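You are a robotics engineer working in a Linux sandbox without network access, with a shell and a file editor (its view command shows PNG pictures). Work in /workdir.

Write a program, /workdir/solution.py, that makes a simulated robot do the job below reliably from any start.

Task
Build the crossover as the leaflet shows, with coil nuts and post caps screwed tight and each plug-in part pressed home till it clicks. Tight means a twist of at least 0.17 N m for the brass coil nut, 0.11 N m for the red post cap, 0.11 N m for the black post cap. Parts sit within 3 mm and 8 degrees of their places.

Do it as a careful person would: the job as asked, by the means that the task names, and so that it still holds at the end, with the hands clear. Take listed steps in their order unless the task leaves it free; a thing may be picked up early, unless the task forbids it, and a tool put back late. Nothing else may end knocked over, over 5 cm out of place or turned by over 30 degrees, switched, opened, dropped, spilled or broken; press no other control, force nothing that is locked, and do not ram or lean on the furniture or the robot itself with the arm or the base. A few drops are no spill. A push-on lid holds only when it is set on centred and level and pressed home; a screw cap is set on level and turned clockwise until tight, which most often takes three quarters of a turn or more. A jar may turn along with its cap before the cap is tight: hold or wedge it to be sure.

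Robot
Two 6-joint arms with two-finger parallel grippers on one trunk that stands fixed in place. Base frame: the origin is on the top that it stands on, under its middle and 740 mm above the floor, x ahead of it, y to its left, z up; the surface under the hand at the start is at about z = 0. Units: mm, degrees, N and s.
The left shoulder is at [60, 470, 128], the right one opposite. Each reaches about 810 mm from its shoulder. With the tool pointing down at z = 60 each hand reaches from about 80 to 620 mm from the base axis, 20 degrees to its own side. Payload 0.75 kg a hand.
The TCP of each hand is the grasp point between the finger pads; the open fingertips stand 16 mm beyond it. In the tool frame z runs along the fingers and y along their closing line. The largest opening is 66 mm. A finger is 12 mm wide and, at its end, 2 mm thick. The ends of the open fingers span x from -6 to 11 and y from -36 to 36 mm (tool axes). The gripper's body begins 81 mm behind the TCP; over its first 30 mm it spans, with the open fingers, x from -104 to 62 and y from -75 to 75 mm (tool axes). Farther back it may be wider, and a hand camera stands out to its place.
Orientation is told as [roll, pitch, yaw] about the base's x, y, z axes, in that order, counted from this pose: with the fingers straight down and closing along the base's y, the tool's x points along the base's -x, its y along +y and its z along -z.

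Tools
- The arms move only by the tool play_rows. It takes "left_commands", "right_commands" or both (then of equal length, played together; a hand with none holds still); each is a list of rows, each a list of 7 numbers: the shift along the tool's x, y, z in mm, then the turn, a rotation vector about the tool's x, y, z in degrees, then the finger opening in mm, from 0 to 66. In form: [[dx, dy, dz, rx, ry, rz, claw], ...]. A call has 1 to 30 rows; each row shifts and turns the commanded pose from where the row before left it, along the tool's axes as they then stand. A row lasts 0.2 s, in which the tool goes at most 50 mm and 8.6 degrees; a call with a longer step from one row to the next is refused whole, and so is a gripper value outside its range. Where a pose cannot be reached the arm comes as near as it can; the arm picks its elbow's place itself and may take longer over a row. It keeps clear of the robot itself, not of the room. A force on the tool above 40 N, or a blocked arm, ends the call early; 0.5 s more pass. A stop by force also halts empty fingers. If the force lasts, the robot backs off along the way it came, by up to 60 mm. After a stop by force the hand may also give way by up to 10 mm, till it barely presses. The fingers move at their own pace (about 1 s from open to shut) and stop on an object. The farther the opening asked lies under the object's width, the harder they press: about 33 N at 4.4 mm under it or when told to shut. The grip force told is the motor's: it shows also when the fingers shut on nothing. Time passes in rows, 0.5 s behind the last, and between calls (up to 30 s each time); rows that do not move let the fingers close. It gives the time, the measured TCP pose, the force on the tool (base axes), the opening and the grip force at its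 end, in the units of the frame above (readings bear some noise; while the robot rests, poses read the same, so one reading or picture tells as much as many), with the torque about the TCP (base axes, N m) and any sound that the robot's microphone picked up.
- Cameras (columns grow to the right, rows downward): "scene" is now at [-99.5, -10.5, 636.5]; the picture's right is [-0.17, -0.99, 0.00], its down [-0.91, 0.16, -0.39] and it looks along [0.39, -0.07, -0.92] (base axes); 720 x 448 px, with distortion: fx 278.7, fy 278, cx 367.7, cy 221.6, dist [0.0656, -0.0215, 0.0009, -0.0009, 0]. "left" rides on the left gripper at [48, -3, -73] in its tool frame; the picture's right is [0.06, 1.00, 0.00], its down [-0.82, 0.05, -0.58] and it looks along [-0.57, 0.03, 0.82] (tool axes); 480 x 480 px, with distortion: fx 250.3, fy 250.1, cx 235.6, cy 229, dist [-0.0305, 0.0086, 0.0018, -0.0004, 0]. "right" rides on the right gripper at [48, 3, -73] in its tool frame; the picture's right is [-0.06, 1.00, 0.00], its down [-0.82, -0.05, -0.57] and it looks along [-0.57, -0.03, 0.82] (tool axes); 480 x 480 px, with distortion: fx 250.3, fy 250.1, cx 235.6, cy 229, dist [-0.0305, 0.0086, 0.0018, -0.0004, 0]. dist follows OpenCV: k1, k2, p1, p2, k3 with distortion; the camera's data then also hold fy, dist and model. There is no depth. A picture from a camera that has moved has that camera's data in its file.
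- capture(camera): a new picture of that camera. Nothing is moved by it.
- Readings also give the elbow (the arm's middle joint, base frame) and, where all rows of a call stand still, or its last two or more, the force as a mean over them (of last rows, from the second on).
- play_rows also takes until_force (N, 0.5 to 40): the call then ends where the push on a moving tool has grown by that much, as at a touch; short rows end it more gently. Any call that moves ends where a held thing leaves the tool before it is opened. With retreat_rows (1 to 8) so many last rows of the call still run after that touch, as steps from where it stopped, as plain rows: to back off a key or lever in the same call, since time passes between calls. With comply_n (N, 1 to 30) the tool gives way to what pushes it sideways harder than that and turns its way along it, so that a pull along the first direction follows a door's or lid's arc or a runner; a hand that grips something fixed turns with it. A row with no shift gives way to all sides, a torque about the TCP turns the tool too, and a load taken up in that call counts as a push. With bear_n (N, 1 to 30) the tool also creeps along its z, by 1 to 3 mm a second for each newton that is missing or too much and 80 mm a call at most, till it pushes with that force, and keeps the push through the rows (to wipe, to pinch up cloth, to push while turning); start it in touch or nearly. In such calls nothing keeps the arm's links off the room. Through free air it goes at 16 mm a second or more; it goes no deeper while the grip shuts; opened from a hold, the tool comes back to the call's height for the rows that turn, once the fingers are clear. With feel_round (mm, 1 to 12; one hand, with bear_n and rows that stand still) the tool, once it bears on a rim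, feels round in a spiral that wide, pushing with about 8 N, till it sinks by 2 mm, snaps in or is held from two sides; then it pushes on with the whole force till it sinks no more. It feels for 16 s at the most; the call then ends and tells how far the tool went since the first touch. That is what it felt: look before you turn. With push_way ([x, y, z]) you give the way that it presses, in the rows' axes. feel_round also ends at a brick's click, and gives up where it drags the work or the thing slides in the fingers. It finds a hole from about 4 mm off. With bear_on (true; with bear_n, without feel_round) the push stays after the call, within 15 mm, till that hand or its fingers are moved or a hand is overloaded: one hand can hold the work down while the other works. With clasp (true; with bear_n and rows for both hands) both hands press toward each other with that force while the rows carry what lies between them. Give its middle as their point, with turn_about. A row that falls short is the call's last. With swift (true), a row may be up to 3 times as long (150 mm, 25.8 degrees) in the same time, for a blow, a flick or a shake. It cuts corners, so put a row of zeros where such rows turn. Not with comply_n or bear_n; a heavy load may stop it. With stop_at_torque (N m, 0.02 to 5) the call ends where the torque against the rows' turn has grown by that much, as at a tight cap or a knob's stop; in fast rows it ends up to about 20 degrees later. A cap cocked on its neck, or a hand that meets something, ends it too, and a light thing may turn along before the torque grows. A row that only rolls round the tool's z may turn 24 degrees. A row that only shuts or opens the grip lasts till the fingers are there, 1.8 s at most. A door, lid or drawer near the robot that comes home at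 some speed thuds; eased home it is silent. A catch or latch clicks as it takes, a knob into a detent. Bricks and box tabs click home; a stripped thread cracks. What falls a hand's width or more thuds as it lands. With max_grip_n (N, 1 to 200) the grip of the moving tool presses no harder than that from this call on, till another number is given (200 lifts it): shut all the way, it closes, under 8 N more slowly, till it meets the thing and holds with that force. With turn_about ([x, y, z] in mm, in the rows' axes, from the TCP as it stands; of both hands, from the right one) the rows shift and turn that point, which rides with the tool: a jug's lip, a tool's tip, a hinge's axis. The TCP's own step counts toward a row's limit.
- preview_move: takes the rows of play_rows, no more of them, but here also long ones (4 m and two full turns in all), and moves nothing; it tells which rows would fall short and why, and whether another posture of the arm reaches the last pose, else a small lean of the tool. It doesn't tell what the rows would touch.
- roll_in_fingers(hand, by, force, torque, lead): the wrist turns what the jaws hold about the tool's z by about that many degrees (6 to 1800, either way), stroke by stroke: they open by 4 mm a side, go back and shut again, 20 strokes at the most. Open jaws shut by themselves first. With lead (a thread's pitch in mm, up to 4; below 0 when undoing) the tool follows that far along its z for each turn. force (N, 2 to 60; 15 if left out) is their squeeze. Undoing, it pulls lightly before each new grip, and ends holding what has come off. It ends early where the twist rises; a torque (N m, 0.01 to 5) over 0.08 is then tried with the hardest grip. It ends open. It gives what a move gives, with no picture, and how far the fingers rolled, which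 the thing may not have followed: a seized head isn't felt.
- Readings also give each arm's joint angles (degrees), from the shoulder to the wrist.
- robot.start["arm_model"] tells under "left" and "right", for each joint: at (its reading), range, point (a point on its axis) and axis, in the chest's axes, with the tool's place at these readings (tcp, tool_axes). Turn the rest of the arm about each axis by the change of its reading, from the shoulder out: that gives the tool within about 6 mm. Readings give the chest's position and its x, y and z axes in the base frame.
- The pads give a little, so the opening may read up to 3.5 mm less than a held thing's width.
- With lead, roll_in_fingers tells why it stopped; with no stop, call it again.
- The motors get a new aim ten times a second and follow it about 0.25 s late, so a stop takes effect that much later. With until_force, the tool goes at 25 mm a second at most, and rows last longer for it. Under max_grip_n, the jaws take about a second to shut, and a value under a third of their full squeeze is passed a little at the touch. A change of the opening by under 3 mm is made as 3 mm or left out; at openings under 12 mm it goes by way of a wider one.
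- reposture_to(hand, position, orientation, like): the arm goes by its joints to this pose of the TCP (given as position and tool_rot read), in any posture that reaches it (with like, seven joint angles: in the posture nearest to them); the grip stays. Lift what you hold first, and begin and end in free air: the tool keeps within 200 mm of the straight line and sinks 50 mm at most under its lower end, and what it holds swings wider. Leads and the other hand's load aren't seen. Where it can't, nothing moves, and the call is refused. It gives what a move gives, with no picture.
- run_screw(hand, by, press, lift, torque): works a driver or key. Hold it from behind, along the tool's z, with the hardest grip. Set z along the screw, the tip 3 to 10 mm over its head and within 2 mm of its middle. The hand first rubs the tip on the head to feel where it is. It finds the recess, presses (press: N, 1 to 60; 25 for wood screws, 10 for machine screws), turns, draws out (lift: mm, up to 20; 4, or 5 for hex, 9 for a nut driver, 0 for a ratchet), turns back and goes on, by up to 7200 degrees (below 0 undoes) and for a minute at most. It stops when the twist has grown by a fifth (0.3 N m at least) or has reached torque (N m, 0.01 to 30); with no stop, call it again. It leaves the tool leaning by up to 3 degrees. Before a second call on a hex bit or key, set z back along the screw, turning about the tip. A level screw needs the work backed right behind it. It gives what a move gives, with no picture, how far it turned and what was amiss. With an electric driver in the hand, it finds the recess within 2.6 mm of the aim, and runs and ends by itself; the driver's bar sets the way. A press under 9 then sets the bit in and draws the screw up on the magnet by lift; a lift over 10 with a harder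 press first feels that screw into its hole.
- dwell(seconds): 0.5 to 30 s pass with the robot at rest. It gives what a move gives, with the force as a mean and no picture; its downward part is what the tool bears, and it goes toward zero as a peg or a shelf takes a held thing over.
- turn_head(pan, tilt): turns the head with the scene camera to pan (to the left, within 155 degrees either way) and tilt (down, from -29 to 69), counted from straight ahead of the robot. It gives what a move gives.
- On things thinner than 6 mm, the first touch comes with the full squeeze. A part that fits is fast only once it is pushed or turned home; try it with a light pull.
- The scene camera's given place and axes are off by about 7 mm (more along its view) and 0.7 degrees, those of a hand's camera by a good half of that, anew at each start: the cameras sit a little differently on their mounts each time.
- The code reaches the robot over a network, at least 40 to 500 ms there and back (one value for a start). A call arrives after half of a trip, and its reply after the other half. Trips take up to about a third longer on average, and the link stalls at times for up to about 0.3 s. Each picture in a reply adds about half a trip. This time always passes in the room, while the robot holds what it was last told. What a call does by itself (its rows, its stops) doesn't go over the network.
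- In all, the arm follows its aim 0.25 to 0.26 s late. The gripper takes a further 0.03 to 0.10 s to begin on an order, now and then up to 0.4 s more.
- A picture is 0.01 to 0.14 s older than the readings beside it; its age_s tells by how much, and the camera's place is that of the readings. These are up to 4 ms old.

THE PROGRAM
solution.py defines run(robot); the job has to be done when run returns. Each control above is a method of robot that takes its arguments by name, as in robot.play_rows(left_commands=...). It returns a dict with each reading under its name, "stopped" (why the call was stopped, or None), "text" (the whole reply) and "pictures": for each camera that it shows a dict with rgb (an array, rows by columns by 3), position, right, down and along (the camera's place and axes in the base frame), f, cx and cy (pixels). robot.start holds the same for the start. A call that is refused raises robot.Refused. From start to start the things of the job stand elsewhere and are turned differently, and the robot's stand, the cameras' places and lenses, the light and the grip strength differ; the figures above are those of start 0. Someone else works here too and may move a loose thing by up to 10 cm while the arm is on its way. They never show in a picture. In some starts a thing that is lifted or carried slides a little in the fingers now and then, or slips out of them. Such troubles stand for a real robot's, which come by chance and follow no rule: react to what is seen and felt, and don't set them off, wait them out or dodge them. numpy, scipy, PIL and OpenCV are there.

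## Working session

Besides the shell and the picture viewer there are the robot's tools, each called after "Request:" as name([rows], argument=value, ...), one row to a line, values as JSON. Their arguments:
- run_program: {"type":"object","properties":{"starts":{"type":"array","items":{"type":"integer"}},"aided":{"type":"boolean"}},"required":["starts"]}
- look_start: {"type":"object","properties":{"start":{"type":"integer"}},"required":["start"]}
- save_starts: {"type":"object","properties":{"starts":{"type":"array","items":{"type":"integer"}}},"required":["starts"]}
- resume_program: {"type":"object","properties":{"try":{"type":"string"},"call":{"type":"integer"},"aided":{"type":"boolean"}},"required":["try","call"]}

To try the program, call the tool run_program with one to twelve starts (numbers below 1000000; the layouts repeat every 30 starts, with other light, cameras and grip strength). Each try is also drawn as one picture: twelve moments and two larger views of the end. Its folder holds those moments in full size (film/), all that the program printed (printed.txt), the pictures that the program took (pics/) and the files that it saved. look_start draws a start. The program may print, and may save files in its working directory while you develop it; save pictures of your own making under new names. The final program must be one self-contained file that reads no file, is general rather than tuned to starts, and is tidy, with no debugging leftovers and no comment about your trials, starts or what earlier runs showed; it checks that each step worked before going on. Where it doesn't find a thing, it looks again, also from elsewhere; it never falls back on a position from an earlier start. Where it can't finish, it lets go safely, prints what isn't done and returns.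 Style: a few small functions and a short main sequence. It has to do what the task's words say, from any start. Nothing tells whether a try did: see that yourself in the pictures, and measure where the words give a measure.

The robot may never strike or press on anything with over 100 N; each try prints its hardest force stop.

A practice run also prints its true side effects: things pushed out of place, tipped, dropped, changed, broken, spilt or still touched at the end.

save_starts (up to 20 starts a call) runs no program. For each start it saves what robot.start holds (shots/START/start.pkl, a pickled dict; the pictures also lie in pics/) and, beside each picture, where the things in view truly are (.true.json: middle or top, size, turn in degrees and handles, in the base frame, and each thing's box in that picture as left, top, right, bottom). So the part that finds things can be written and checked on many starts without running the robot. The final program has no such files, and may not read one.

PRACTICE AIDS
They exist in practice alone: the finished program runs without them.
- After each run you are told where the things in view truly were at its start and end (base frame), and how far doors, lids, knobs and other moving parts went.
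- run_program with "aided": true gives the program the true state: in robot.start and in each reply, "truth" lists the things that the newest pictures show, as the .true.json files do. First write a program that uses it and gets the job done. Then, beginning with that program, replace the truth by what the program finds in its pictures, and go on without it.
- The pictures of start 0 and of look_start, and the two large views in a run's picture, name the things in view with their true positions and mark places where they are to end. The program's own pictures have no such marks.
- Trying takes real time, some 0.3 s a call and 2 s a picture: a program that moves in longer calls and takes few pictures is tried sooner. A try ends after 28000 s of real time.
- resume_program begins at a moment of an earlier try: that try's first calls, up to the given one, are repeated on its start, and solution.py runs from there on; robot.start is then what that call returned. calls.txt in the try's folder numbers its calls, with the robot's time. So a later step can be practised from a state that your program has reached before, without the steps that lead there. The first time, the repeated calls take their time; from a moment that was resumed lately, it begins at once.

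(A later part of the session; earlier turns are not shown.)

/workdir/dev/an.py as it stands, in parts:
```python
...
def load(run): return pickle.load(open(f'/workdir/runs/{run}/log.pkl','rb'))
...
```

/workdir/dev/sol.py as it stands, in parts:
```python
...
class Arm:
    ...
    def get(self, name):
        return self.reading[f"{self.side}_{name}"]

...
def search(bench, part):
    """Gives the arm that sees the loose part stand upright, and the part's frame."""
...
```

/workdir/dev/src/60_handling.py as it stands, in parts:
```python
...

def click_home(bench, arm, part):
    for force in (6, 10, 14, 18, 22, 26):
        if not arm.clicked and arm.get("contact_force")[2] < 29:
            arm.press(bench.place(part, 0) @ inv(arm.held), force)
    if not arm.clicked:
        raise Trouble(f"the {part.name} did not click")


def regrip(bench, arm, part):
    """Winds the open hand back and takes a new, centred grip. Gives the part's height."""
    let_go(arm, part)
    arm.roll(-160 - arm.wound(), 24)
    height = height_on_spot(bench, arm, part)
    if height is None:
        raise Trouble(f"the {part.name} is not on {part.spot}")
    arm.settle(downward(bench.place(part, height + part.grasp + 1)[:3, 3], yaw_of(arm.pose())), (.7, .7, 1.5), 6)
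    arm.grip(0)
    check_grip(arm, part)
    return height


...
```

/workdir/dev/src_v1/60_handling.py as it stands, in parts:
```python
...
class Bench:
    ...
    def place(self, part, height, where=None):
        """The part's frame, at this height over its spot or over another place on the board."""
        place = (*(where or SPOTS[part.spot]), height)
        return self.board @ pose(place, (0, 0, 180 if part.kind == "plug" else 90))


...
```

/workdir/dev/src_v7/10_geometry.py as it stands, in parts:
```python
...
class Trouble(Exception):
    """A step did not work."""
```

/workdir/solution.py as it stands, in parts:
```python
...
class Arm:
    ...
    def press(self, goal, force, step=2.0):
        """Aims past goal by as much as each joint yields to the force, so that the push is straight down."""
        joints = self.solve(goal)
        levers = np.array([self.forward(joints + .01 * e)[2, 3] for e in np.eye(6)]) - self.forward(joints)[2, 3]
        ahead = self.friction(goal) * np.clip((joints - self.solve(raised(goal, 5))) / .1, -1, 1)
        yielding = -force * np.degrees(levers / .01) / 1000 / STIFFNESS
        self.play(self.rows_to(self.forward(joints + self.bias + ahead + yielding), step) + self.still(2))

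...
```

```bash
cd /workdir; cat > /tmp/seat.py <<'E'
import pickle,numpy as np,re,sys,glob
seat={'blue plug-in capacitor':40,'red capacitor':35,'yellow capacitor':30,'white resistor':28,'green resistor':27,'orange fuse':30}
for d in sorted(glob.glob(f'runs/{sys.argv[1]}_start*')):
    L=pickle.load(open(d+'/log.pkl','rb'))
    last={}
    for e in L:
        if e['kind']=='view':
            for t in e['truth'] or []:
                if t['name'] in seat: last[t['name']]=t
    txt=open(d+'/printed.txt').read().split('\n')
    out=[]
    for i,l in enumerate(txt):
        if 'heard: snap' in l:
            nm=[x for x in txt[i:i+8] if 'install' in x]
            name=re.search(r'install (.*)/',nm[0]).group(1) if nm else '?'
            m=re.search(r'press (\d+) off \[(.*?)\] F \[(.*?)\]',txt[i+1])
            t=last.get(name)
            if m and t and name!='orange fuse':
                out.append('%s:f%s off%.1f F%.0f z%+.1f'%(name[:3],m.group(1),float(m.group(2).split()[2]),float(m.group(3).split(',')[2]),np.mean(t['foot_top_z'])-seat[name]))
    print(d[-3:],' | '.join(out))
E
python3 /tmp/seat.py 038
```

```text
151 blu:f6 off0.7 F16 z-0.5 | red:f14 off-1.4 F16 z+0.0 | yel:f6 off0.5 F9 z+2.0 | whi:f10 off-1.0 F19 z-0.5 | gre:f6 off-0.8 F10 z+0.5
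153 blu:f14 off-0.5 F19 z+0.0 | red:f10 off-1.1 F15 z+0.0 | yel:f10 off-0.5 F17 z+0.0 | whi:f10 off-0.7 F16 z-0.5 | gre:f10 off-1.2 F18 z+0.5
154 blu:f6 off-0.5 F9 z+0.0 | red:f10 off-1.7 F18 z+0.0 | yel:f6 off0.6 F9 z+1.0 | whi:f10 off-1.2 F15 z-0.5 | gre:f10 off-1.0 F16 z+0.5
157 blu:f10 off-0.7 F17 z-0.5 | red:f10 off-0.8 F14 z+0.5 | yel:f6 off-0.9 F10 z+0.0 | whi:f6 off0.1 F11 z+0.5 | gre:f10 off-1.6 F14 z+0.5
161 blu:f10 off-0.8 F17 z-0.5 | red:f10 off-1.4 F15 z+0.0 | yel:f6 off-0.3 F10 z+0.0 | whi:f10 off-0.7 F15 z-0.5 | gre:f10 off-1.1 F21 z+0.5
163 blu:f10 off-0.8 F13 z-0.5 | red:f10 off-1.5 F21 z+0.0 | yel:f10 off0.4 F13 z+0.0 | whi:f10 off-1.3 F19 z-0.5 | gre:f10 off-1.6 F19 z+0.5
167 blu:f10 off-1.1 F16 z-0.5 | red:f6 off-0.8 F9 z+0.5 | yel:f6 off0.3 F10 z+0.0 | whi:f10 off-1.2 F20 z-0.5 | gre:f10 off-1.1 F13 z+0.5
172 blu:f14 off-0.8 F16 z-0.5 | red:f10 off-1.1 F14 z+0.0 | yel:f6 off1.1 F18 z+0.5 | whi:f10 off-0.7 F20 z-0.5 | gre:f10 off-1.4 F11 z+0.5
173 blu:f10 off-1.3 F12 z+0.5 | red:f10 off-1.3 F15 z+0.0 | yel:f10 off-0.8 F14 z+0.0 | whi:f10 off-1.2 F15 z-0.5 | gre:f6 off-1.4 F14 z+0.5
174 blu:f10 off-0.9 F16 z-0.5 | red:f10 off-1.9 F18 z+0.0 | yel:f6 off-0.2 F9 z+0.5 | whi:f10 off-1.5 F13 z-0.5 | gre:f10 off-1.3 F15 z+0.5
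176 blu:f10 off-0.6 F17 z-0.5 | red:f10 off-1.6 F14 z+0.0 | yel:f6 off0.1 F14 z+0.5 | whi:f10 off-1.1 F15 z-0.5 | gre:f10 off-0.9 F14 z+0.5
178 blu:f6 off0.4 F8 z+0.0 | red:f6 off-1.0 F17 z+0.0 | yel:f6 off-0.1 F13 z+0.0 | whi:f10 off-0.9 F12 z-0.5 | gre:f10 off-0.8 F12 z+0.5
```

```bash
cd /workdir/dev; python3 - <<'E'
p='src/60_handling.py'
s=open(p).read()
old=s[s.index('def click_home'):s.index('def regrip')]
new='''def click_home(bench, arm, part):
    """Presses ever harder till the click is heard, and then a step harder, so that the part is right home."""
    for force in (6, 10, 14, 18, 22, 26):
        clicked = arm.clicked
        if arm.get("contact_force")[2] < (18 if clicked else 29):
            arm.press(bench.place(part, 0) @ inv(arm.held), force)
        if clicked:
            return
    if not arm.clicked:
        raise Trouble(f"the {part.name} did not click")


'''
open(p,'w').write(s.replace(old,new))
E
cp -r src src_v8; ./build.sh; python3 lint.py; wc -l ../solution.py; cat src/10_geometry.py src/20_vision.py src/30_board.py
```

```text
unused {'run'}
long [] 1318 lines
1317 ../solution.py
from collections import namedtuple
from itertools import product

import cv2
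import numpy as np
from numpy.linalg import inv, norm
from scipy.optimize import least_squares
from scipy.spatial.transform import Rotation


# ---------------------------------------------------------------- poses (4 x 4, mm and degrees)

def pose(place=(0, 0, 0), turn=(0, 0, 0)):
    frame = np.eye(4)
    frame[:3, :3] = Rotation.from_rotvec(turn, degrees=True).as_matrix()
    frame[:3, 3] = place
    return frame


def from_axes(place, axes):
    frame = pose(place)
    frame[:3, :3] = Rotation.from_matrix(np.transpose(axes)).as_matrix()
    return frame


def twist(six):
    return pose(six[:3], six[3:])


def untwist(frame):
    return np.r_[frame[:3, 3], Rotation.from_matrix(frame[:3, :3]).as_rotvec(degrees=True)]


def apply(frame, points):
    return np.asarray(points, float) @ frame[:3, :3].T + frame[:3, 3]


def raised(frame, height):
    return pose((0, 0, height)) @ frame


def yaw_of(frame):
    return np.degrees(np.arctan2(-frame[0, 1], frame[1, 1]))


def upright(frame, height):
    return pose((*frame[:2, 3], height), (0, 0, yaw_of(frame)))


def unit(vectors):
    return vectors / (norm(vectors, axis=-1, keepdims=True) + 1e-12)


FINGERS_DOWN = pose(turn=(0, 180, 0))


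def downward(place, yaw=0.0, pitch=0.0):
    return pose(place, (0, 0, yaw)) @ pose(turn=(0, pitch, 0)) @ FINGERS_DOWN


class Trouble(Exception):
    """A step did not work."""


# ---------------------------------------------------------------- fitting outlines to a picture

class View:
    """A picture with its lens and the pose that its camera is read at."""

    def __init__(self, picture):
        self.rgb = picture["rgb"].astype(np.float32)
        self.focal = np.array([picture["f"], picture["fy"]])
        self.middle = np.array([picture["cx"], picture["cy"]])
        self.dist = picture["dist"]
        self.read = from_axes(picture["position"], [picture[k] for k in ("right", "down", "along")])
        self.pose = self.read
        self.open = np.pad(np.ones(np.subtract(self.rgb.shape[:2], 8), np.float32), 4)

    def hide(self, fingers):
        for side, tip, inner, root in fingers:
            wedge = [tip + 500 * unit(side - tip), tip, inner, inner + 500 * unit(root - inner)]
            cv2.fillPoly(self.open, [np.int32(wedge)], 0)

    def project(self, points):
        x, y = np.moveaxis(points[..., :2] / np.maximum(points[..., 2:], 1), -1, 0)
        k1, k2, p1, p2, _ = self.dist
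        r = np.minimum(x * x + y * y, 4)
        gain = 1 + k1 * r + k2 * r * r
        bent = [x * gain + 2 * p1 * x * y + p2 * (r + 2 * x * x), y * gain + 2 * p2 * x * y + p1 * (r + 2 * y * y)]
        return np.stack(bent, -1) * self.focal + self.middle

    def pixels(self, frame, points):
        return self.project(apply(inv(self.pose) @ frame, points))

    def sample(self, pixels, image=None):
        pixels = pixels.astype(np.float32)
        return cv2.remap(self.rgb if image is None else image, pixels[..., 0], pixels[..., 1],
                         cv2.INTER_LINEAR, borderMode=cv2.BORDER_REPLICATE)

    def contains(self, pixels):
        return self.sample(pixels[None], self.open)[0] > .5


# An edge point is a row: place (3), direction (3), outward normal (3), colour contrast (3), thin-line flag.
BRIGHT, DARK, GREENER, REDDER = np.array([[.5, .5, .5], [-.5, -.5, -.5], [-1, 1, 0], [1, -1, 0]])


def edges(points, along, outward, contrast, thin=False):
    columns = np.broadcast_arrays(points, along, outward, contrast)
    return np.c_[np.hstack(columns), np.full(len(points), thin)]


def segment(a, b, outward, contrast, thin=False, step=2.0, trim=1.5):
    a, b = np.array(a, float), np.array(b, float)
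    length = norm(b - a)
    run = np.linspace(trim, length - trim, max(2, int(length / step)))
    return edges(a + run[:, None] * unit(b - a), unit(b - a), outward, contrast, thin)


def circle(middle, radius, contrast, thin=False, step=2.0):
    angle = np.linspace(0, 2 * np.pi, max(10, int(2 * np.pi * radius / step)), endpoint=False)
    outward = np.c_[np.cos(angle), np.sin(angle), 0 * angle]
    return edges(middle + radius * outward, np.cross((0, 0, 1), outward), outward, contrast, thin)


def rectangle(middle, half, contrast, thin=False, step=2.0):
    sides = [((1, 0, 0), (0, 1, 0)), ((0, 1, 0), (1, 0, 0)), ((-1, 0, 0), (0, 1, 0)), ((0, -1, 0), (1, 0, 0))]
    half = np.array([*half, 0])
    return np.vstack([segment(middle + half * np.subtract(out, run), middle + half * np.add(out, run),
                              out, contrast, thin, step) for out, run in sides])


def edge_candidates(view, frame, outline, span):
    """Searches across each edge point. Gives pixels, normals, and the offsets and strengths of what lies there."""
    at = view.pixels(frame, outline[:, :3])
    along = unit(view.pixels(frame, outline[:, :3] + .1 * outline[:, 3:6]) - at)
    normal = along[:, ::-1] * (1, -1)
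    normal *= np.sign(((view.pixels(frame, outline[:, :3] + .1 * outline[:, 6:9]) - at) * normal).sum(1))[:, None]
    steps = np.arange(-span - 3, span + 3.1, .5)
    grid = at[:, None] + steps[:, None] * normal[:, None]
    profile = sum(view.sample(grid + k * along[:, None]) for k in (-1, 0, 1)) / 3
    level = cv2.blur(profile, (13, 1))[:, 6:-6] + 15
    step = ((profile[:, 4:-8] - profile[:, 8:-4]) / level * outline[:, None, 9:12]).sum(2)
    sides = profile[:, 1:-11].mean(2), profile[:, 11:-1].mean(2)
    crest = profile[:, 6:-6].mean(2)
    ridge = (crest - sum(sides) / 2) / level.mean(2) * (crest > np.maximum(*sides) + 2)
    score = np.maximum(np.where(outline[:, 12:] > 0, ridge, step), 0)
    before, here, after = score[:, :-2], score[:, 1:-1], score[:, 2:]
    offset = steps[7:-7] + np.clip(.25 * (before - after) / np.minimum(before - 2 * here + after, -1e-6), -.25, .25)
    return at, normal, offset, np.where((here > before) & (here >= after), here ** 2 / (here ** 2 + .01), 0)


# share and whole tell how much was matched of the outline's visible points, and of all its points.
Fit = namedtuple("Fit", "frame share whole")


def fit_outline(views, outline_of, start, leeway, widths=(5, 3, 2, 1.2, .8, .6), axes=np.eye(4)):
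    """Moves a rigid model from start till its edges lie on those of the pictures.

    leeway is how far it is expected to shift and turn along axes, which ride with it."""
    def frame_at(six):
        return start @ axes @ twist(six) @ inv(axes)

    six, stiffness = np.zeros(6), 1 / np.square(leeway)
    for width in widths:
        frame, moved, matches, count = frame_at(six), [frame_at(six + .01 * e) for e in np.eye(6)], [], 0
        for view in views:
            outline = outline_of(view, frame)
            count += len(outline)
            outline = outline[view.contains(view.pixels(frame, outline[:, :3]))]
            if len(outline) < 8:
                return Fit(start, 0.0, 0.0)
            at, normal, offset, strength = edge_candidates(view, frame, outline, np.ceil(2.5 * width))
            slopes = [((view.pixels(other, outline[:, :3]) - at) * normal).sum(1) / .01 for other in moved]
            matches.append((offset, strength, np.transpose(slopes)))
        offset, strength, slopes = map(np.vstack, zip(*matches))
        change = np.zeros(6)
        for _ in range(5):
            weight = strength * np.exp(-.5 * ((offset - (slopes @ change)[:, None]) / width) ** 2)
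            total = weight.sum(1)
            found, trust = (weight * offset).sum(1) / (total + 1e-9), total / (total + .15)
            pull = slopes.T * trust / width ** 2
            change = np.linalg.solve(pull @ slopes + np.diag(stiffness), pull @ found - stiffness * six)
        six = six + change
    return Fit(frame_at(six), trust.mean(), trust.sum() / count)


# ---------------------------------------------------------------- the board (x to the right, y away, z = 0 on its top)

BOARD_TOP, BLOCK_TOP, TRAY_FLOOR = 22.6, 19.0, 5.0
SPOTS = {"L1": (-88, 36), "L2": (90, 36), "IN+": (-105, -52), "IN-": (-48, -52), "C1": (-22, 52),
         "C2": (30, 52), "C3": (-22, 0), "R1": (30, 0), "R2": (30, -52), "F1": (90, -52)}
SOCKETS = ("C1", "C2", "C3", "R1", "R2", "F1")
TRACKS = [((-105, -35), (-105, 0)), ((-105, 0), (-88, 36)), ((-88, 36), (-42, 49)), ((-3, 52), (11, 52)),
          ((50, 48.7), (90, 36)), ((90, 36), (118, 0)), ((118, 0), (118, -52)), ((60, -52), (60, -20)),
          ((60, -20), (49, -9.3)), ((11, 0), (-3, 0)), ((-48, 0), (-48, -35)), ((-31, -52), (11, -52))]


def spot(name, height=0.0):
    return np.array([*SPOTS[name], height])


def board_print():
    marks = [rectangle(np.zeros(3), (130, 85), GREENER, step=4),
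             circle(spot("L1"), 28.74, BRIGHT, thin=True), circle(spot("L2"), 21.68, BRIGHT, thin=True),
             circle(spot("IN+"), 15, REDDER), circle(spot("IN-"), 15, REDDER)]
    for name in SOCKETS:
        marks.append(rectangle(spot(name), (18.73, 10.18), BRIGHT, thin=True))
        for side in (-9.5, 9.5):
            marks += [circle(spot(name) + (side, 0, 0), 4.25, BRIGHT), circle(spot(name) + (side, 0, 0), 2, DARK)]
    for a, b in TRACKS:
        a, b = np.array([*a, 0.]), np.array([*b, 0.])
        across = np.cross(unit(b - a), (0, 0, 1))
        marks += [segment(a + 2.92 * out, b + 2.92 * out, out, BRIGHT, step=3, trim=3) for out in (across, -across)]
    return np.vstack(marks)


PRINT = board_print()


def match_board(view, guess, span, turns, heights=(-10, 0, 10)):
    """Coarse pose of the board: where its white print correlates best with the picture laid flat."""
    pattern = np.zeros((191, 281), np.float32)
    for x, y in np.round(PRINT[PRINT[:, 12] > 0, :2] + (140, 95)).astype(int):
        cv2.circle(pattern, (x, y), 1, 1, -1)
    pattern = cv2.GaussianBlur(pattern, (0, 0), 1.2) - cv2.GaussianBlur(pattern, (0, 0), 5)
    grey = cv2.GaussianBlur(np.log(view.rgb.mean(2) + 15), (0, 0), .8)
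    lines = np.minimum(cv2.morphologyEx(grey, cv2.MORPH_TOPHAT, np.ones((9, 9))), .4)
    lines = np.pad(cv2.GaussianBlur(lines, (0, 0), 1)[1:-1, 1:-1], 1)
    x, y = np.meshgrid(np.arange(-140 - span, 141 + span), np.arange(-95 - span, 96 + span))
    matches = []
    for frame in (guess @ pose((0, 0, height), (0, 0, turn)) for turn in turns for height in heights):
        flat = view.sample(view.pixels(frame, np.stack([x, y, 0 * x], -1)), lines)
        _, score, _, where = cv2.minMaxLoc(cv2.matchTemplate(flat, pattern, cv2.TM_CCORR))
        matches.append((score, frame @ pose((where[0] - span, where[1] - span, 0))))
    return max(matches, key=lambda match: match[0])[1]
```

```bash
cd /workdir/dev; cat src/35_parts.py src/50_setup.py
```

```text
# ---------------------------------------------------------------- the parts (origin in the middle of the underside)

def brick(length, width, low, high):
    return np.array([(x * length / 2, y * width / 2, z) for x in (-1, 1) for y in (-1, 1) for z in (low, high)])


def drum(radius, low, high):
    return np.vstack([circle((0, 0, z), radius, DARK, step=radius / 4)[:, :3] for z in (low, high)])


def roller(radius, length, height):
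    return drum(radius, -length / 2, length / 2)[:, ::-1] + (0, 0, height)


def rings(height, contrast, outer, inner=None):
    top = [circle((0, 0, height), outer, contrast, step=1)]
    return np.vstack(top + [circle((0, 0, height), inner, -np.array(contrast), step=1)] if inner else top)


# colour: log(red / green), log(blue / green) and log brightness; contrast: the mix of channels that it is rich in.
Look = namedtuple("Look", "colour contrast rings body", defaults=[np.zeros((0, 13)), None])
COPPER, BRASS, RED, BLACK, BLUE = (1, 0, -.7), (.6, .8, -.7), (1, -1, 0), (0, -.6, -.7), (-1, 0, 1)
LOOKS = {
    "large coil": Look((.62, -.65, 4.2), COPPER, rings(26, COPPER, 25.8, 11)),
    "small coil": Look((.62, -.65, 4.2), COPPER, rings(20, COPPER, 18.7, 11)),
    "brass coil nut": Look((.2, -.72, 4.7), BRASS, rings(13, BRASS, 11.9, 3.2)),
    "red post cap": Look((.92, -.1, 4.6), RED, rings(20, RED, 10.5)),
    "black post cap": Look((0, -.03, 4.0), BLACK, rings(20, BLACK, 10.5)),
    "blue plug-in capacitor": Look((-.3, .5, 4.1), BLUE, rings(47.4, np.negative(BLUE), 8.2), drum(10.2, 10.6, 47)),
    "red capacitor": Look((.93, -.12, 4.4), RED, body=brick(29.8, 14.4, 10.2, 38.4)),
    "yellow capacitor": Look((.21, -1.0, 4.6), (0, 1, -1), body=roller(8.05, 27.1, 19.8)),
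    "white resistor": Look((.03, -.08, 5.3), (0, 0, 1), body=brick(32.9, 11.2, 10.7, 23.2)),
    "green resistor": Look((-.58, -.45, 4.5), (-1, 1, 0), body=roller(6, 27.2, 17)),
    "orange fuse": Look((.58, -.7, 4.6), (1, -.3, -.7),
                        body=np.vstack([brick(25.2, 9.1, 23, 27.8), brick(22, 6, 11, 23)]))}
PLUG_BASE, PINS, BASE_LOOK = brick(33.5, 15.5, 0, 11.3), brick(19, 0, -12, 0), Look((0, -.03, 4.0), DARK)
PIN_LINES = np.vstack([segment((x, 0, 0), (x, 0, -12), (1, 1, 0), BRIGHT, thin=True, step=1) for x in (-9.5, 9.5)])

# grasp is the height of the TCP on the part. The others are heights over the board: the part meets its stud
# or sockets at touch, slides on freely to rest and is home at seat. A part that rolls is not squared by the jaws.
Part = namedtuple("Part", "name kind spot width height grasp touch rest seat torque closed rolls",
                  defaults=[0.0, False, False])
PARTS = [Part("large coil", "coil", "L1", 54, 26, 22, 34.5, 0, 0),
         Part("small coil", "coil", "L2", 40, 20, 20, 28.5, 0, 0),
         Part("brass coil nut", "thread", "L1", 24, 13, 18.5, 34.5, 31.5, 25, .17),
         Part("brass coil nut", "thread", "L2", 24, 13, 18.5, 28.5, 25.5, 19, .17),
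         Part("red post cap", "thread", "IN+", 21.5, 20, 21, 19.5, 12, 7.5, .11, closed=True),
         Part("black post cap", "thread", "IN-", 21.5, 20, 21, 19.5, 12, 7.5, .11, closed=True),
         Part("blue plug-in capacitor", "plug", "C1", 21, 47, 22, 12, 5.5, 0, rolls=True),
         Part("red capacitor", "plug", "C2", 16, 38, 21, 12, 5.5, 0),
         Part("yellow capacitor", "plug", "C3", 17, 28, 21, 12, 5.5, 0),
         Part("white resistor", "plug", "R1", 16, 23, 20, 12, 5.5, 0),
         Part("green resistor", "plug", "R2", 16, 23, 20, 12, 5.5, 0),
         Part("orange fuse", "plug", "F1", 16, 27, 20, 12, 5.5, 0)]


def silhouette(view, frame, solid, contrast):
    corners = solid[cv2.convexHull(np.float32(view.pixels(frame, solid)), returnPoints=False)[:, 0]]
    sides = [segment(a, b, unit((a + b) / 2 - solid.mean(0)), contrast, step=1.5, trim=min(1, norm(b - a) / 4))
             for a, b in zip(corners, np.roll(corners, 1, 0))]
    return np.vstack(sides), np.float32(view.pixels(frame, corners))


def uncovered(view, frame, outline, cover):
    return outline[[cv2.pointPolygonTest(cover, tuple(at), True) < -1.5 for at in view.pixels(frame, outline[:, :3])]]


def part_outline(view, frame, part):
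    look, eye = LOOKS[part.name], (inv(frame) @ view.pose)[2, 3]
    if look.body is None:
        return look.rings
    solids = silhouette(view, frame, look.body, look.contrast), silhouette(view, frame, PLUG_BASE, DARK)
    (front, cover), (back, _) = solids if eye > PLUG_BASE[-1, 2] else solids[::-1]
    return np.vstack([look.rings if eye > part.height else look.rings[:0], front, uncovered(view, frame, back, cover)])


def fit_part(views, part, starts, leeway, widths=(6, 4, 2.5, 1.5, 1, .8), outline=part_outline):
    """The best of the fits that begin at these frames."""
    fits = [fit_outline(views, lambda view, frame: outline(view, frame, part), start, leeway, widths,
                        pose((0, 0, part.height / 2))) for start in starts]
    return max(fits, key=lambda fit: fit.whole, default=Fit(None, 0.0, 0.0))


def likeness(rgb, colour):
    seen = np.log(rgb + 12) @ np.array([(1, -1, 0), (0, -1, 1), (1 / 3, 1 / 3, 1 / 3)]).T
    return np.exp(-.5 * norm((seen - colour) / (.25, .25, .8), axis=-1) ** 2)


def vote(view, look, width, points):
    """How clearly the picture shows a patch of this colour and width at each point, and where it can tell."""
    pixels = view.pixels(np.eye(4), points)
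    seen = view.sample(pixels, view.open) * (norm(points - view.pose[:3, 3], axis=-1) < 350)
    rgb = view.sample(pixels, cv2.GaussianBlur(view.rgb, (0, 0), 1))
    rich = np.log(rgb + 12) @ look.contrast
    like, rich, around = (cv2.GaussianBlur(image, (0, 0), width / narrow) for image, narrow in
                          [(likeness(rgb, look.colour) * seen, 7), (rich, 7), (rich, 2.5)])
    return np.array([np.sqrt(np.maximum(like * (rich - around), 0)) * seen, seen])


def blobs(views, part, near, reach, heights):
    """Places at these heights, within reach of near, where the pictures agree on the part's colour; the best first."""
    def scores(look, width):
        votes = [sum(vote(view, look, width, np.stack([x, y, 0 * x + z], -1)) for view in views) for z in heights]
        return np.array([score / (seen + 1) for score, seen in votes])

    steps = np.arange(-reach - 40, reach + 41, 2.0)
    x, y = np.meshgrid(near[0] + steps, near[1] + steps)
    body = scores(LOOKS[part.name], part.width)
    score, places = body.max(0), np.stack([x, y, np.take(heights, body.argmax(0))], -1)
    peaks = (score == cv2.dilate(score, np.ones((9, 9)))) & (score > .07) & (np.hypot(x - near[0], y - near[1]) < reach)
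    if part.kind == "plug" and len(views) > 1:
        score = score * cv2.dilate(scores(BASE_LOOK, 16).max(0), np.ones((21, 21)))
    return places[peaks][np.argsort(-score[peaks])]


def floor_at(view, board, part, place):
    """The height that the part would stand at there; None toward the leaflet and where a part may be mounted."""
    u, v, _ = apply(inv(board), place)
    if v > 150 or any(np.hypot(u - x, v - y) < 20 for name, (x, y) in SPOTS.items() if name not in SOCKETS):
        return None
    if abs(u) < 130 and abs(v) < 85:
        return BOARD_TOP
    if part.kind == "plug":
        return BLOCK_TOP
    around = view.sample(view.pixels(pose(place), drum(part.width / 2 + 8, 0, 0))[None])[0] + 12
    return TRAY_FLOOR if np.percentile(around[:, 2] / around[:, 0], 70) > 1.25 else 0


def spot_part(view, board, part):
    """The best fit of a loose part of this kind that stands upright in the picture."""
    floors, yaws = ([BLOCK_TOP], (50, 70, 90, 110, 130)) if part.kind == "plug" else ([0, TRAY_FLOOR, BOARD_TOP], [0])
    best = Fit(None, 0.0, 0.0)
    for floor in floors:
        for x, y, _ in blobs([view], part, view.tool[:2, 3], 200, [floor + .75 * part.height])[:8]:
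            starts = [pose((x, y, floor), (0, 0, yaw)) for yaw in yaws]
            fit = fit_part([view], part, starts, (6, 6, .5, .2, .2, 12))
            if fit.whole > best.whole and floor_at(view, board, part, fit.frame[:3, 3]) == floor:
                best = fit._replace(frame=upright(fit.frame, floor))
    return best


def body_of(part):
    if part.kind == "plug":
        return LOOKS[part.name].body
    return drum(norm(LOOKS[part.name].rings[0, :2]), 2 * (part.kind == "coil"), part.height)


def hull_of(part):
    if part.kind == "plug":
        return np.vstack([body_of(part), PLUG_BASE, PINS])
    return drum(part.width / 2, 0, part.height)


def fallen_outline(view, frame, part):
    """What is seen of the part from any side. A coil has a dark underside."""
    look, eye = LOOKS[part.name], (inv(frame) @ view.pose)[2, 3]
    if part.kind == "plug":
        pins = PIN_LINES if eye < 0 else uncovered(view, frame, PIN_LINES, silhouette(view, frame, PLUG_BASE, DARK)[1])
        return np.vstack([part_outline(view, frame, part), pins])
    sides = silhouette(view, frame, body_of(part), look.contrast)[0]
    if eye > part.height:
        return np.vstack([sides[sides[:, 2] < part.height - .5], look.rings])
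    if eye < 0 and part.kind == "coil":
        return np.vstack([sides[sides[:, 2] > 2.5], rings(0, DARK, part.width / 2), rings(0, DARK, 3.2)])
    if eye < 0:
        return np.vstack([sides[sides[:, 2] > .5], look.rings - part.height * np.eye(13)[2]])
    return sides


def merit(views, part, fit):
    """How well the edges fit, and the colours just inside them. Nothing reaches down through the table."""
    if apply(fit.frame, hull_of(part))[:, 2].min() < -4:
        return 0.0
    outlines = [fallen_outline(view, fit.frame, part) for view in views]
    rgb = np.vstack([view.sample(view.pixels(fit.frame, outline[:, :3] - 3 * outline[:, 6:9])[None])[0]
                     for view, outline in zip(views, outlines)])
    zones = [((np.vstack(outlines)[:, 9:12] == look.contrast).all(1), look) for look in (LOOKS[part.name], BASE_LOOK)]
    return fit.whole * min(1, *(4 * likeness(rgb[zone], look.colour).mean() for zone, look in zones if zone.any()))


def fit_fallen(views, part, place):
    """The merit and frame of the best fit of the part in any posture, with its coloured body near this place."""
    spins, lifts = (range(0, 180, 45), [0]) if part.kind == "plug" else ([0], (-4, 10, 24))
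    frames = [pose(place + (0, 0, lift), (0, 0, yaw)) @ pose(turn=(tilt, 0, 0))
              @ pose(-body_of(part).mean(0), (0, 0, spin))
              for yaw in range(0, 360, 30) for tilt in range(0, 181, 45) for spin in spins for lift in lifts]
    for widths, keep in [((7, 4, 2.5), 30), ((4, 3, 2, 1.5), 10), ((3, 2, 1.5, 1.2, 1), 1)]:
        fits = [fit_part(views, part, [frame], (6, 6, 6, 15, 15, 15), widths, fallen_outline) for frame in frames]
        fits.sort(key=lambda fit: -merit(views, part, fit))
        postures = {}
        for fit in fits:
            on_end = part.kind == "plug" and abs(fit.frame[2, 0]) > .5
            postures.setdefault((*np.round(3 * fit.frame[:3, 2]), on_end), fit.frame)
        frames = [*postures.values()][:keep]
    frame = right_way_up(views, part, frames[0]) if part.kind == "thread" else frames[0]
    return merit(views, part, fits[0]), upright(frame, frame[2, 3]) if frame[2, 2] > .985 else frame


def right_way_up(views, part, frame):
    """A nut is alike at both ends. A cap has its hole underneath."""
    ends = [frame, frame @ pose((0, 0, part.height), (180, 0, 0))]
    if not part.closed:
        return max(ends, key=lambda end: end[2, 2])
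    view, end = min(((view, end) for view in views for end in (0, 1)),
                    key=lambda pair: unit((inv(ends[pair[1]]) @ pair[0].pose)[:3, 3])[2])
    hole, face = (view.sample(view.pixels(ends[end], drum(radius, 0, 0))[None])[0].mean(1) for radius in (1.5, 7))
    return ends[end] if hole.min() < .7 * np.median(face) else ends[1 - end]


# ---------------------------------------------------------------- moving about

CLEAR = 78.0
LEANS = sorted(range(-30, 19, 3), key=abs)


def strain(arm, target):
    """By about how many mm the pose overstretches the arm, overbends its wrist, swings it against the trunk,
    or takes the right elbow out to the wall beside it."""
    target = inv(arm.base) @ target
    wrist = apply(target, (0, 0, -200)) - arm.shoulder
    rise = np.arctan2(wrist[2], norm(wrist[:2])) + np.arccos(min(1, norm(wrist) / 606))
    elbow = 303 * np.r_[np.cos(rise) * unit(wrist[:2]), np.sin(rise)]
    bend = np.degrees(np.arccos(unit(wrist - elbow) @ target[:3, 2])) - arm.offsets[4]
    wall = -28 - elbow[1] if arm.side == "right" else 0
    return max(0, norm(wrist) - 590, 3 * (bend - 123), .245 * abs(wrist[1]) - wrist[0], wall)


def eased(arm, target):
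    """The pose, leant toward or away from the shoulder as far as it takes to be free of strain."""
    place = target[:3, 3]
    across = unit(np.cross((0, 0, 1), place - arm.shoulder))
    return min((pose(place, lean * across) @ pose(-place) @ target for lean in LEANS), key=lambda at: strain(arm, at))


def above(arm, frame, level):
    return eased(arm, raised(frame, max(0, level - frame[2, 3])))


def travel(arm, target, level=CLEAR + 20):
    """Up, across at a level where the TCP clears everything, and down."""
    if strain(arm, target) > 10:
        raise Trouble(f"the {arm.side} hand cannot reach {np.round(target[:3, 3])}")
    arm.go(above(arm, arm.pose(), level), above(arm, target, level), target, step=30)
    arm.catch_up()


def parking(arm):
    return downward((270, arm.sign * 300, 170))


def park(arm):
    if norm((arm.pose() - parking(arm))[:3, 3]) > 40:
        travel(arm, parking(arm), 130)


# ---------------------------------------------------------------- finding the board and calibrating on it

def sight_board(view, guess, span, turn):
    start = match_board(view, guess, span, range(-turn, turn + 1, 3))
    fit = fit_outline([view], lambda *_: PRINT, start, (10, 10, 10, 4, 4, 4))
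    return fit.frame if fit.share > .5 and fit.whole > .22 else None


def find_board(arm):
    for x, y in [(260, 50), (200, 50), (320, 50), (260, 150), (260, -20)]:
        travel(arm, eased(arm, downward((x, arm.sign * y, 200), 0, 20)))
        board = sight_board(arm.look(), pose((290, 0, BOARD_TOP), (0, 0, -90)), 130, 30)
        if board is not None:
            return board
    raise Trouble("the board was not found")


def survey_board(arm, board):
    """Looks at the board from several sides and calibrates the arm on it. Tells whether the pictures agree."""
    sightings, guess = [], board
    for x, y, z, yaw, pitch in [(20, 50, 140, 0, 20), (60, 70, 110, 0, 0), (20, 60, 110, -45, 10),
                                (-10, 30, 110, -90, 15), (-30, 0, 110, -90, -5), (-10, 100, 120, -45, 30)]:
        place = np.array([board[0, 3] + x, board[1, 3] + arm.sign * y, z])
        targets = [downward(place + back * unit(arm.shoulder - place), arm.sign * yaw, pitch)
                   for back in range(0, 200, 10)]
        arm.go(min(targets, key=lambda target: strain(arm, target)))
        view = arm.look()
        seen = sight_board(view, guess, 30, 15)
        if seen is not None:
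            sightings.append((view, inv(seen) @ view.pose))
            guess = seen
    park(arm)
    return len(sightings) >= 4 and calibrate(arm, board, sightings) < 1.2


class Bench:
    """Both arms, calibrated, and where the board was last seen."""

    def __init__(self, left, right):
        self.left, self.right = left, right
        park(right)
        for _ in range(3):
            left.forget()
            right.forget()
            self.board = pose((*find_board(left)[:2, 3], BOARD_TOP), (0, 0, -90))
            if survey_board(left, self.board) and survey_board(right, self.board):
                return
        raise Trouble("the arms could not be calibrated on the board")

    def other(self, arm):
        return self.right if arm is self.left else self.left

    def see_board(self, view):
        """Follows the board, which stands loose."""
        fit = fit_outline([view], lambda *_: PRINT, self.board, (3, 3, .5, .2, .2, 1))
        if fit.share < .42 or fit.whole < .04:
            raise Trouble("the board is not where it was")
        self.board = fit.frame

    def refind_board(self, arm):
        park(self.other(arm))
        travel(arm, eased(arm, downward((*self.board[:2, 3] + (-10, arm.sign * 50), 170), 0, 15)))
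        seen = sight_board(arm.look(), self.board, 120, 30)
        if seen is not None:
            self.board = upright(seen, BOARD_TOP)

    def place(self, part, height, where=None):
        """The part's frame, at this height over its spot or over another place on the board."""
        place = (*(where or SPOTS[part.spot]), height)
        return self.board @ pose(place, (0, 0, 180 if part.kind == "plug" else 90))
```

```bash
cd /workdir/dev; cat src/65_fallen.py; cat build.sh; head -30 ../solution.py
```

```text
# ---------------------------------------------------------------- parts that have fallen

HEIGHTS = np.arange(8.0, 64, 6)
LIKELY, SURE = .5, .61
BULK = [(x, y, -81) for x in (-104, 62) for y in (-75, 75)]
TIPS = pose((-3.8, 0, -12))
MEETING = (340, 0, 190)


def examine(bench, arm, part, place):
    """Looks at the place from three sides. Gives how well the part fits there, and its frame."""
    park(bench.other(arm))
    away = place - arm.shoulder
    targets = [eased(arm, downward((*place[:2], CLEAR + 20), yaw) @ pose((55, 0, 0)))
               for yaw in np.degrees(np.arctan2(away[1], away[0])) + (-60, 0, 60, -30, 30)]
    views = []
    for target in [target for target in targets if strain(arm, target) == 0][:3]:
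        travel(arm, target)
        views.append(arm.look())
    places = blobs(views, part, place, 16, HEIGHTS) if len(views) > 1 else []
    return fit_fallen(views, part, places[0]) if len(places) else (0.0, None)


def hunt(bench, part, least):
    """Like search, but for a part that may lie anyhow; None if nothing has this merit.

    It keeps off the leaflet, which stands behind the board."""
    views, middle = [view for _, view in look_outs(bench, bench.left)], bench.board[:2, 3]
    mounted = [bench.place(other, 0)[:2, 3] for other in PARTS[:PARTS.index(part)] if other.spot != part.spot]
    places = [place for place in blobs(views, part, middle, 390, HEIGHTS[::2])
              if 90 < place[0] < middle[0] + 115 and all(norm(place[:2] - taken) > 14 for taken in mounted)]
    found = None
    for place in places[:10]:
        arm = min(bench.left, bench.right, key=lambda each: norm(place - each.shoulder))
        score, frame = examine(bench, arm, part, place)
        if score > least:
            found, least = (arm, frame), score
        if score > SURE:
            break
    return found


def twins(part, frame):
    """The frames in which the part looks just the same."""
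    return [frame @ pose(turn=(0, 0, spin)) for spin in range(0, 360, 180 if part.kind == "plug" else 10)]


def headroom(target):
    """How high the gripper's body stands."""
    return apply(target, BULK)[:, 2].min()


def twistedness(arm, target):
    return unit(target[:3, 3] - arm.shoulder) @ target[:3, 0]


def feasible(arm, target):
    return strain(arm, target) < 3 and headroom(target) > 45 and np.cos(np.radians(arm.solve(target)[5])) > -.95


def side_holds(part):
    """Two families of holds that leave room for the other hand to take the part from the top."""
    def family(place, turns, yaw):
        return [pose(place, turn) @ downward((0, 0, 0), yaw + flip) @ TIPS for turn in turns for flip in (0, 180)]

    middle = PLUG_BASE[:, 2].mean() if part.kind == "plug" else part.height / 2
    across = family((0, 0, middle), [(turn, 0, 0) for turn in range(90, 181, 15)], 90)
    if part.kind == "plug":
        return [across, family((14.5, 0, middle), [(0, turn, 0) for turn in range(90, 136, 15)], 0)]
    return [across, family((0, 0, middle), [(0, 90, 0)], 90)]


def span(part, frame, hand):
    """Where the part begins and ends along the jaws' line."""
    along = apply(inv(hand) @ frame, hull_of(part))[:, 1]
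    return np.array([along.min(), along.max()])


def pinches(arm, part, frame):
    """Upright poses of the hand on a lying part, from all sides; the narrowest first."""
    level = min(frame[:3, :2].T, key=lambda axis: abs(axis[2]))
    hands = [eased(arm, downward(apply(frame, (0, 0, part.height / 2)), yaw))
             for yaw in np.degrees(np.arctan2(level[1], level[0])) + np.arange(0, 360, 45)]
    hands = [hand @ pose((0, span(part, frame, hand).mean(), 0)) @ TIPS for hand in hands if twistedness(arm, hand) < 0]
    return sorted(hands, key=lambda hand: np.ptp(span(part, frame, hand)))


def pick_fallen(arm, part, frame, goal):
    """Picks up a lying part with the hand at goal. Tells whether the fingers had room."""
    start = goal @ pose((0, 0, -60))
    arm.opening = min(66, np.ptp(span(part, frame, goal)) + 10)
    arm.swing(above(arm, start, CLEAR + 30))
    room = creep(arm, start, goal) < 4
    if room:
        arm.grip(0)
        arm.origin, arm.held = arm.pose(), inv(arm.pose()) @ frame
    arm.relax()
    arm.go(raised(arm.pose(), 18), step=5)
    arm.go(above(arm, arm.pose(), CLEAR + 80))
    if room and not holds(arm):
        raise Trouble(f"the {part.name} is not in the fingers")
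    return room


def lay_aside(bench, arm, part):
    """Lays the part down in the open; a plug-in in the emptied left tray, or on the last spot to be filled."""
    place = rest_place(bench, part)[:3, 3]
    if part.kind == "plug":
        place = apply(bench.board, (-262, 0, TRAY_FLOOR - BOARD_TOP) if arm is bench.left else spot(PARTS[-1].spot))
    goal = eased(arm, downward(place + (0, 0, 20), -90 * arm.sign))
    arm.swing(above(arm, goal, CLEAR + 50))
    creep(arm, raised(goal, 28), raised(goal, -12))
    back_away(arm, 66)


def recover(bench, arm, part, frame, attempt):
    """Gets a lying part into the other hand, held from the top. Out of a tight spot it is only laid aside."""
    for family in side_holds(part)[::-1 if attempt % 2 else 1]:
        ways = sorted(((twin, twin @ hold) for twin in twins(part, frame) for hold in family),
                      key=lambda way: 8 * twistedness(arm, way[1]) - headroom(way[1]))
        way = next((way for way in ways if feasible(arm, way[1])), None)
        if way and pick_fallen(arm, part, *way):
            return hand_over(bench, arm, part)
    if any(feasible(arm, hand) and pick_fallen(arm, part, frame, hand) for hand in pinches(arm, part, frame)):
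        lay_aside(bench, arm, part)
    raise Trouble(f"there was no room to take the {part.name} where it lay")


def back_away(arm, opening):
    arm.relax()
    arm.grip(opening)
    arm.origin = None
    arm.go(arm.pose() @ pose((0, 0, -80)), step=12)
    arm.swing(parking(arm))


def hand_over(bench, giver, part):
    """Turns a part that is held from the side or from below toward the other hand, which takes it from the top."""
    taker, lean = bench.other(giver), np.degrees(np.arccos(np.clip(-giver.held[2, 2], -1, 1))) / 2
    offers = [pose(MEETING, (-giver.sign * lean, 0, 0)) @ downward((0, 0, 0), -giver.sign * yaw)
              for yaw in (90, 0, 180, -90)]
    giver.swing(max(offers, key=lambda offer: round((offer @ giver.held)[2, 2], 1)))
    frame = giver.pose() @ giver.held
    hold = choose_hold(bench, taker, part, rest_place(bench, part))
    frame = max(frame, frame @ pose(turn=(0, 0, 180)), key=lambda twin: (twin @ hold)[:3, 0] @ (-1, taker.sign, -1))
    taker.opening = gape(part)
    taker.swing(frame @ raised(hold, 65))
    try:
        close_in(taker, part, frame, hold, (3, 3, 3, 2, 2, 3) if part.kind == "plug" else None)
    except Trouble:
        back_away(taker, gape(part))
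        raise
    taker.origin = rest_place(bench, part) @ inv(taker.held)
    back_away(giver, min(66, giver.get("finger_gap") + 16))
    taker.swing(downward((MEETING[0] - 60, taker.sign * 120, 160), -taker.sign * 60))
    check_grip(taker, part)
    return taker


def turn_over(bench, arm, part):
    """Lifts the gripped part off its stud and stands it on the board the other way up."""
    arm.held = inv(downward((0, 0, part.grasp + 1), 90)) @ pose((0, 0, part.height), (180, 0, 0))
    arm.origin = rest_place(bench, part) @ downward((0, 0, part.grasp))
    arm.go(raised(arm.pose(), 18), step=5)
    arm.go(above(arm, arm.pose(), CLEAR + 80))
    stand_aside(bench, hand_over(bench, arm, part), part)


#!/bin/bash
# build.sh            -> final program;  build.sh exp.py -> program + experiment (its run() wins)
cd /workdir/dev; cat src/*.py > /workdir/solution.py
if [ -n "$1" ]; then cat logwrap.py "$@" >> /workdir/solution.py; fi
cat src/*.py > sol.py
python3 -m py_compile /workdir/solution.py && rm -rf /workdir/__pycache__
from collections import namedtuple
from itertools import product

import cv2
import numpy as np
from numpy.linalg import inv, norm
from scipy.optimize import least_squares
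from scipy.spatial.transform import Rotation


# ---------------------------------------------------------------- poses (4 x 4, mm and degrees)

def pose(place=(0, 0, 0), turn=(0, 0, 0)):
    frame = np.eye(4)
    frame[:3, :3] = Rotation.from_rotvec(turn, degrees=True).as_matrix()
    frame[:3, 3] = place
    return frame


def from_axes(place, axes):
    frame = pose(place)
    frame[:3, :3] = Rotation.from_matrix(np.transpose(axes)).as_matrix()
    return frame


def twist(six):
    return pose(six[:3], six[3:])


def untwist(frame):
```

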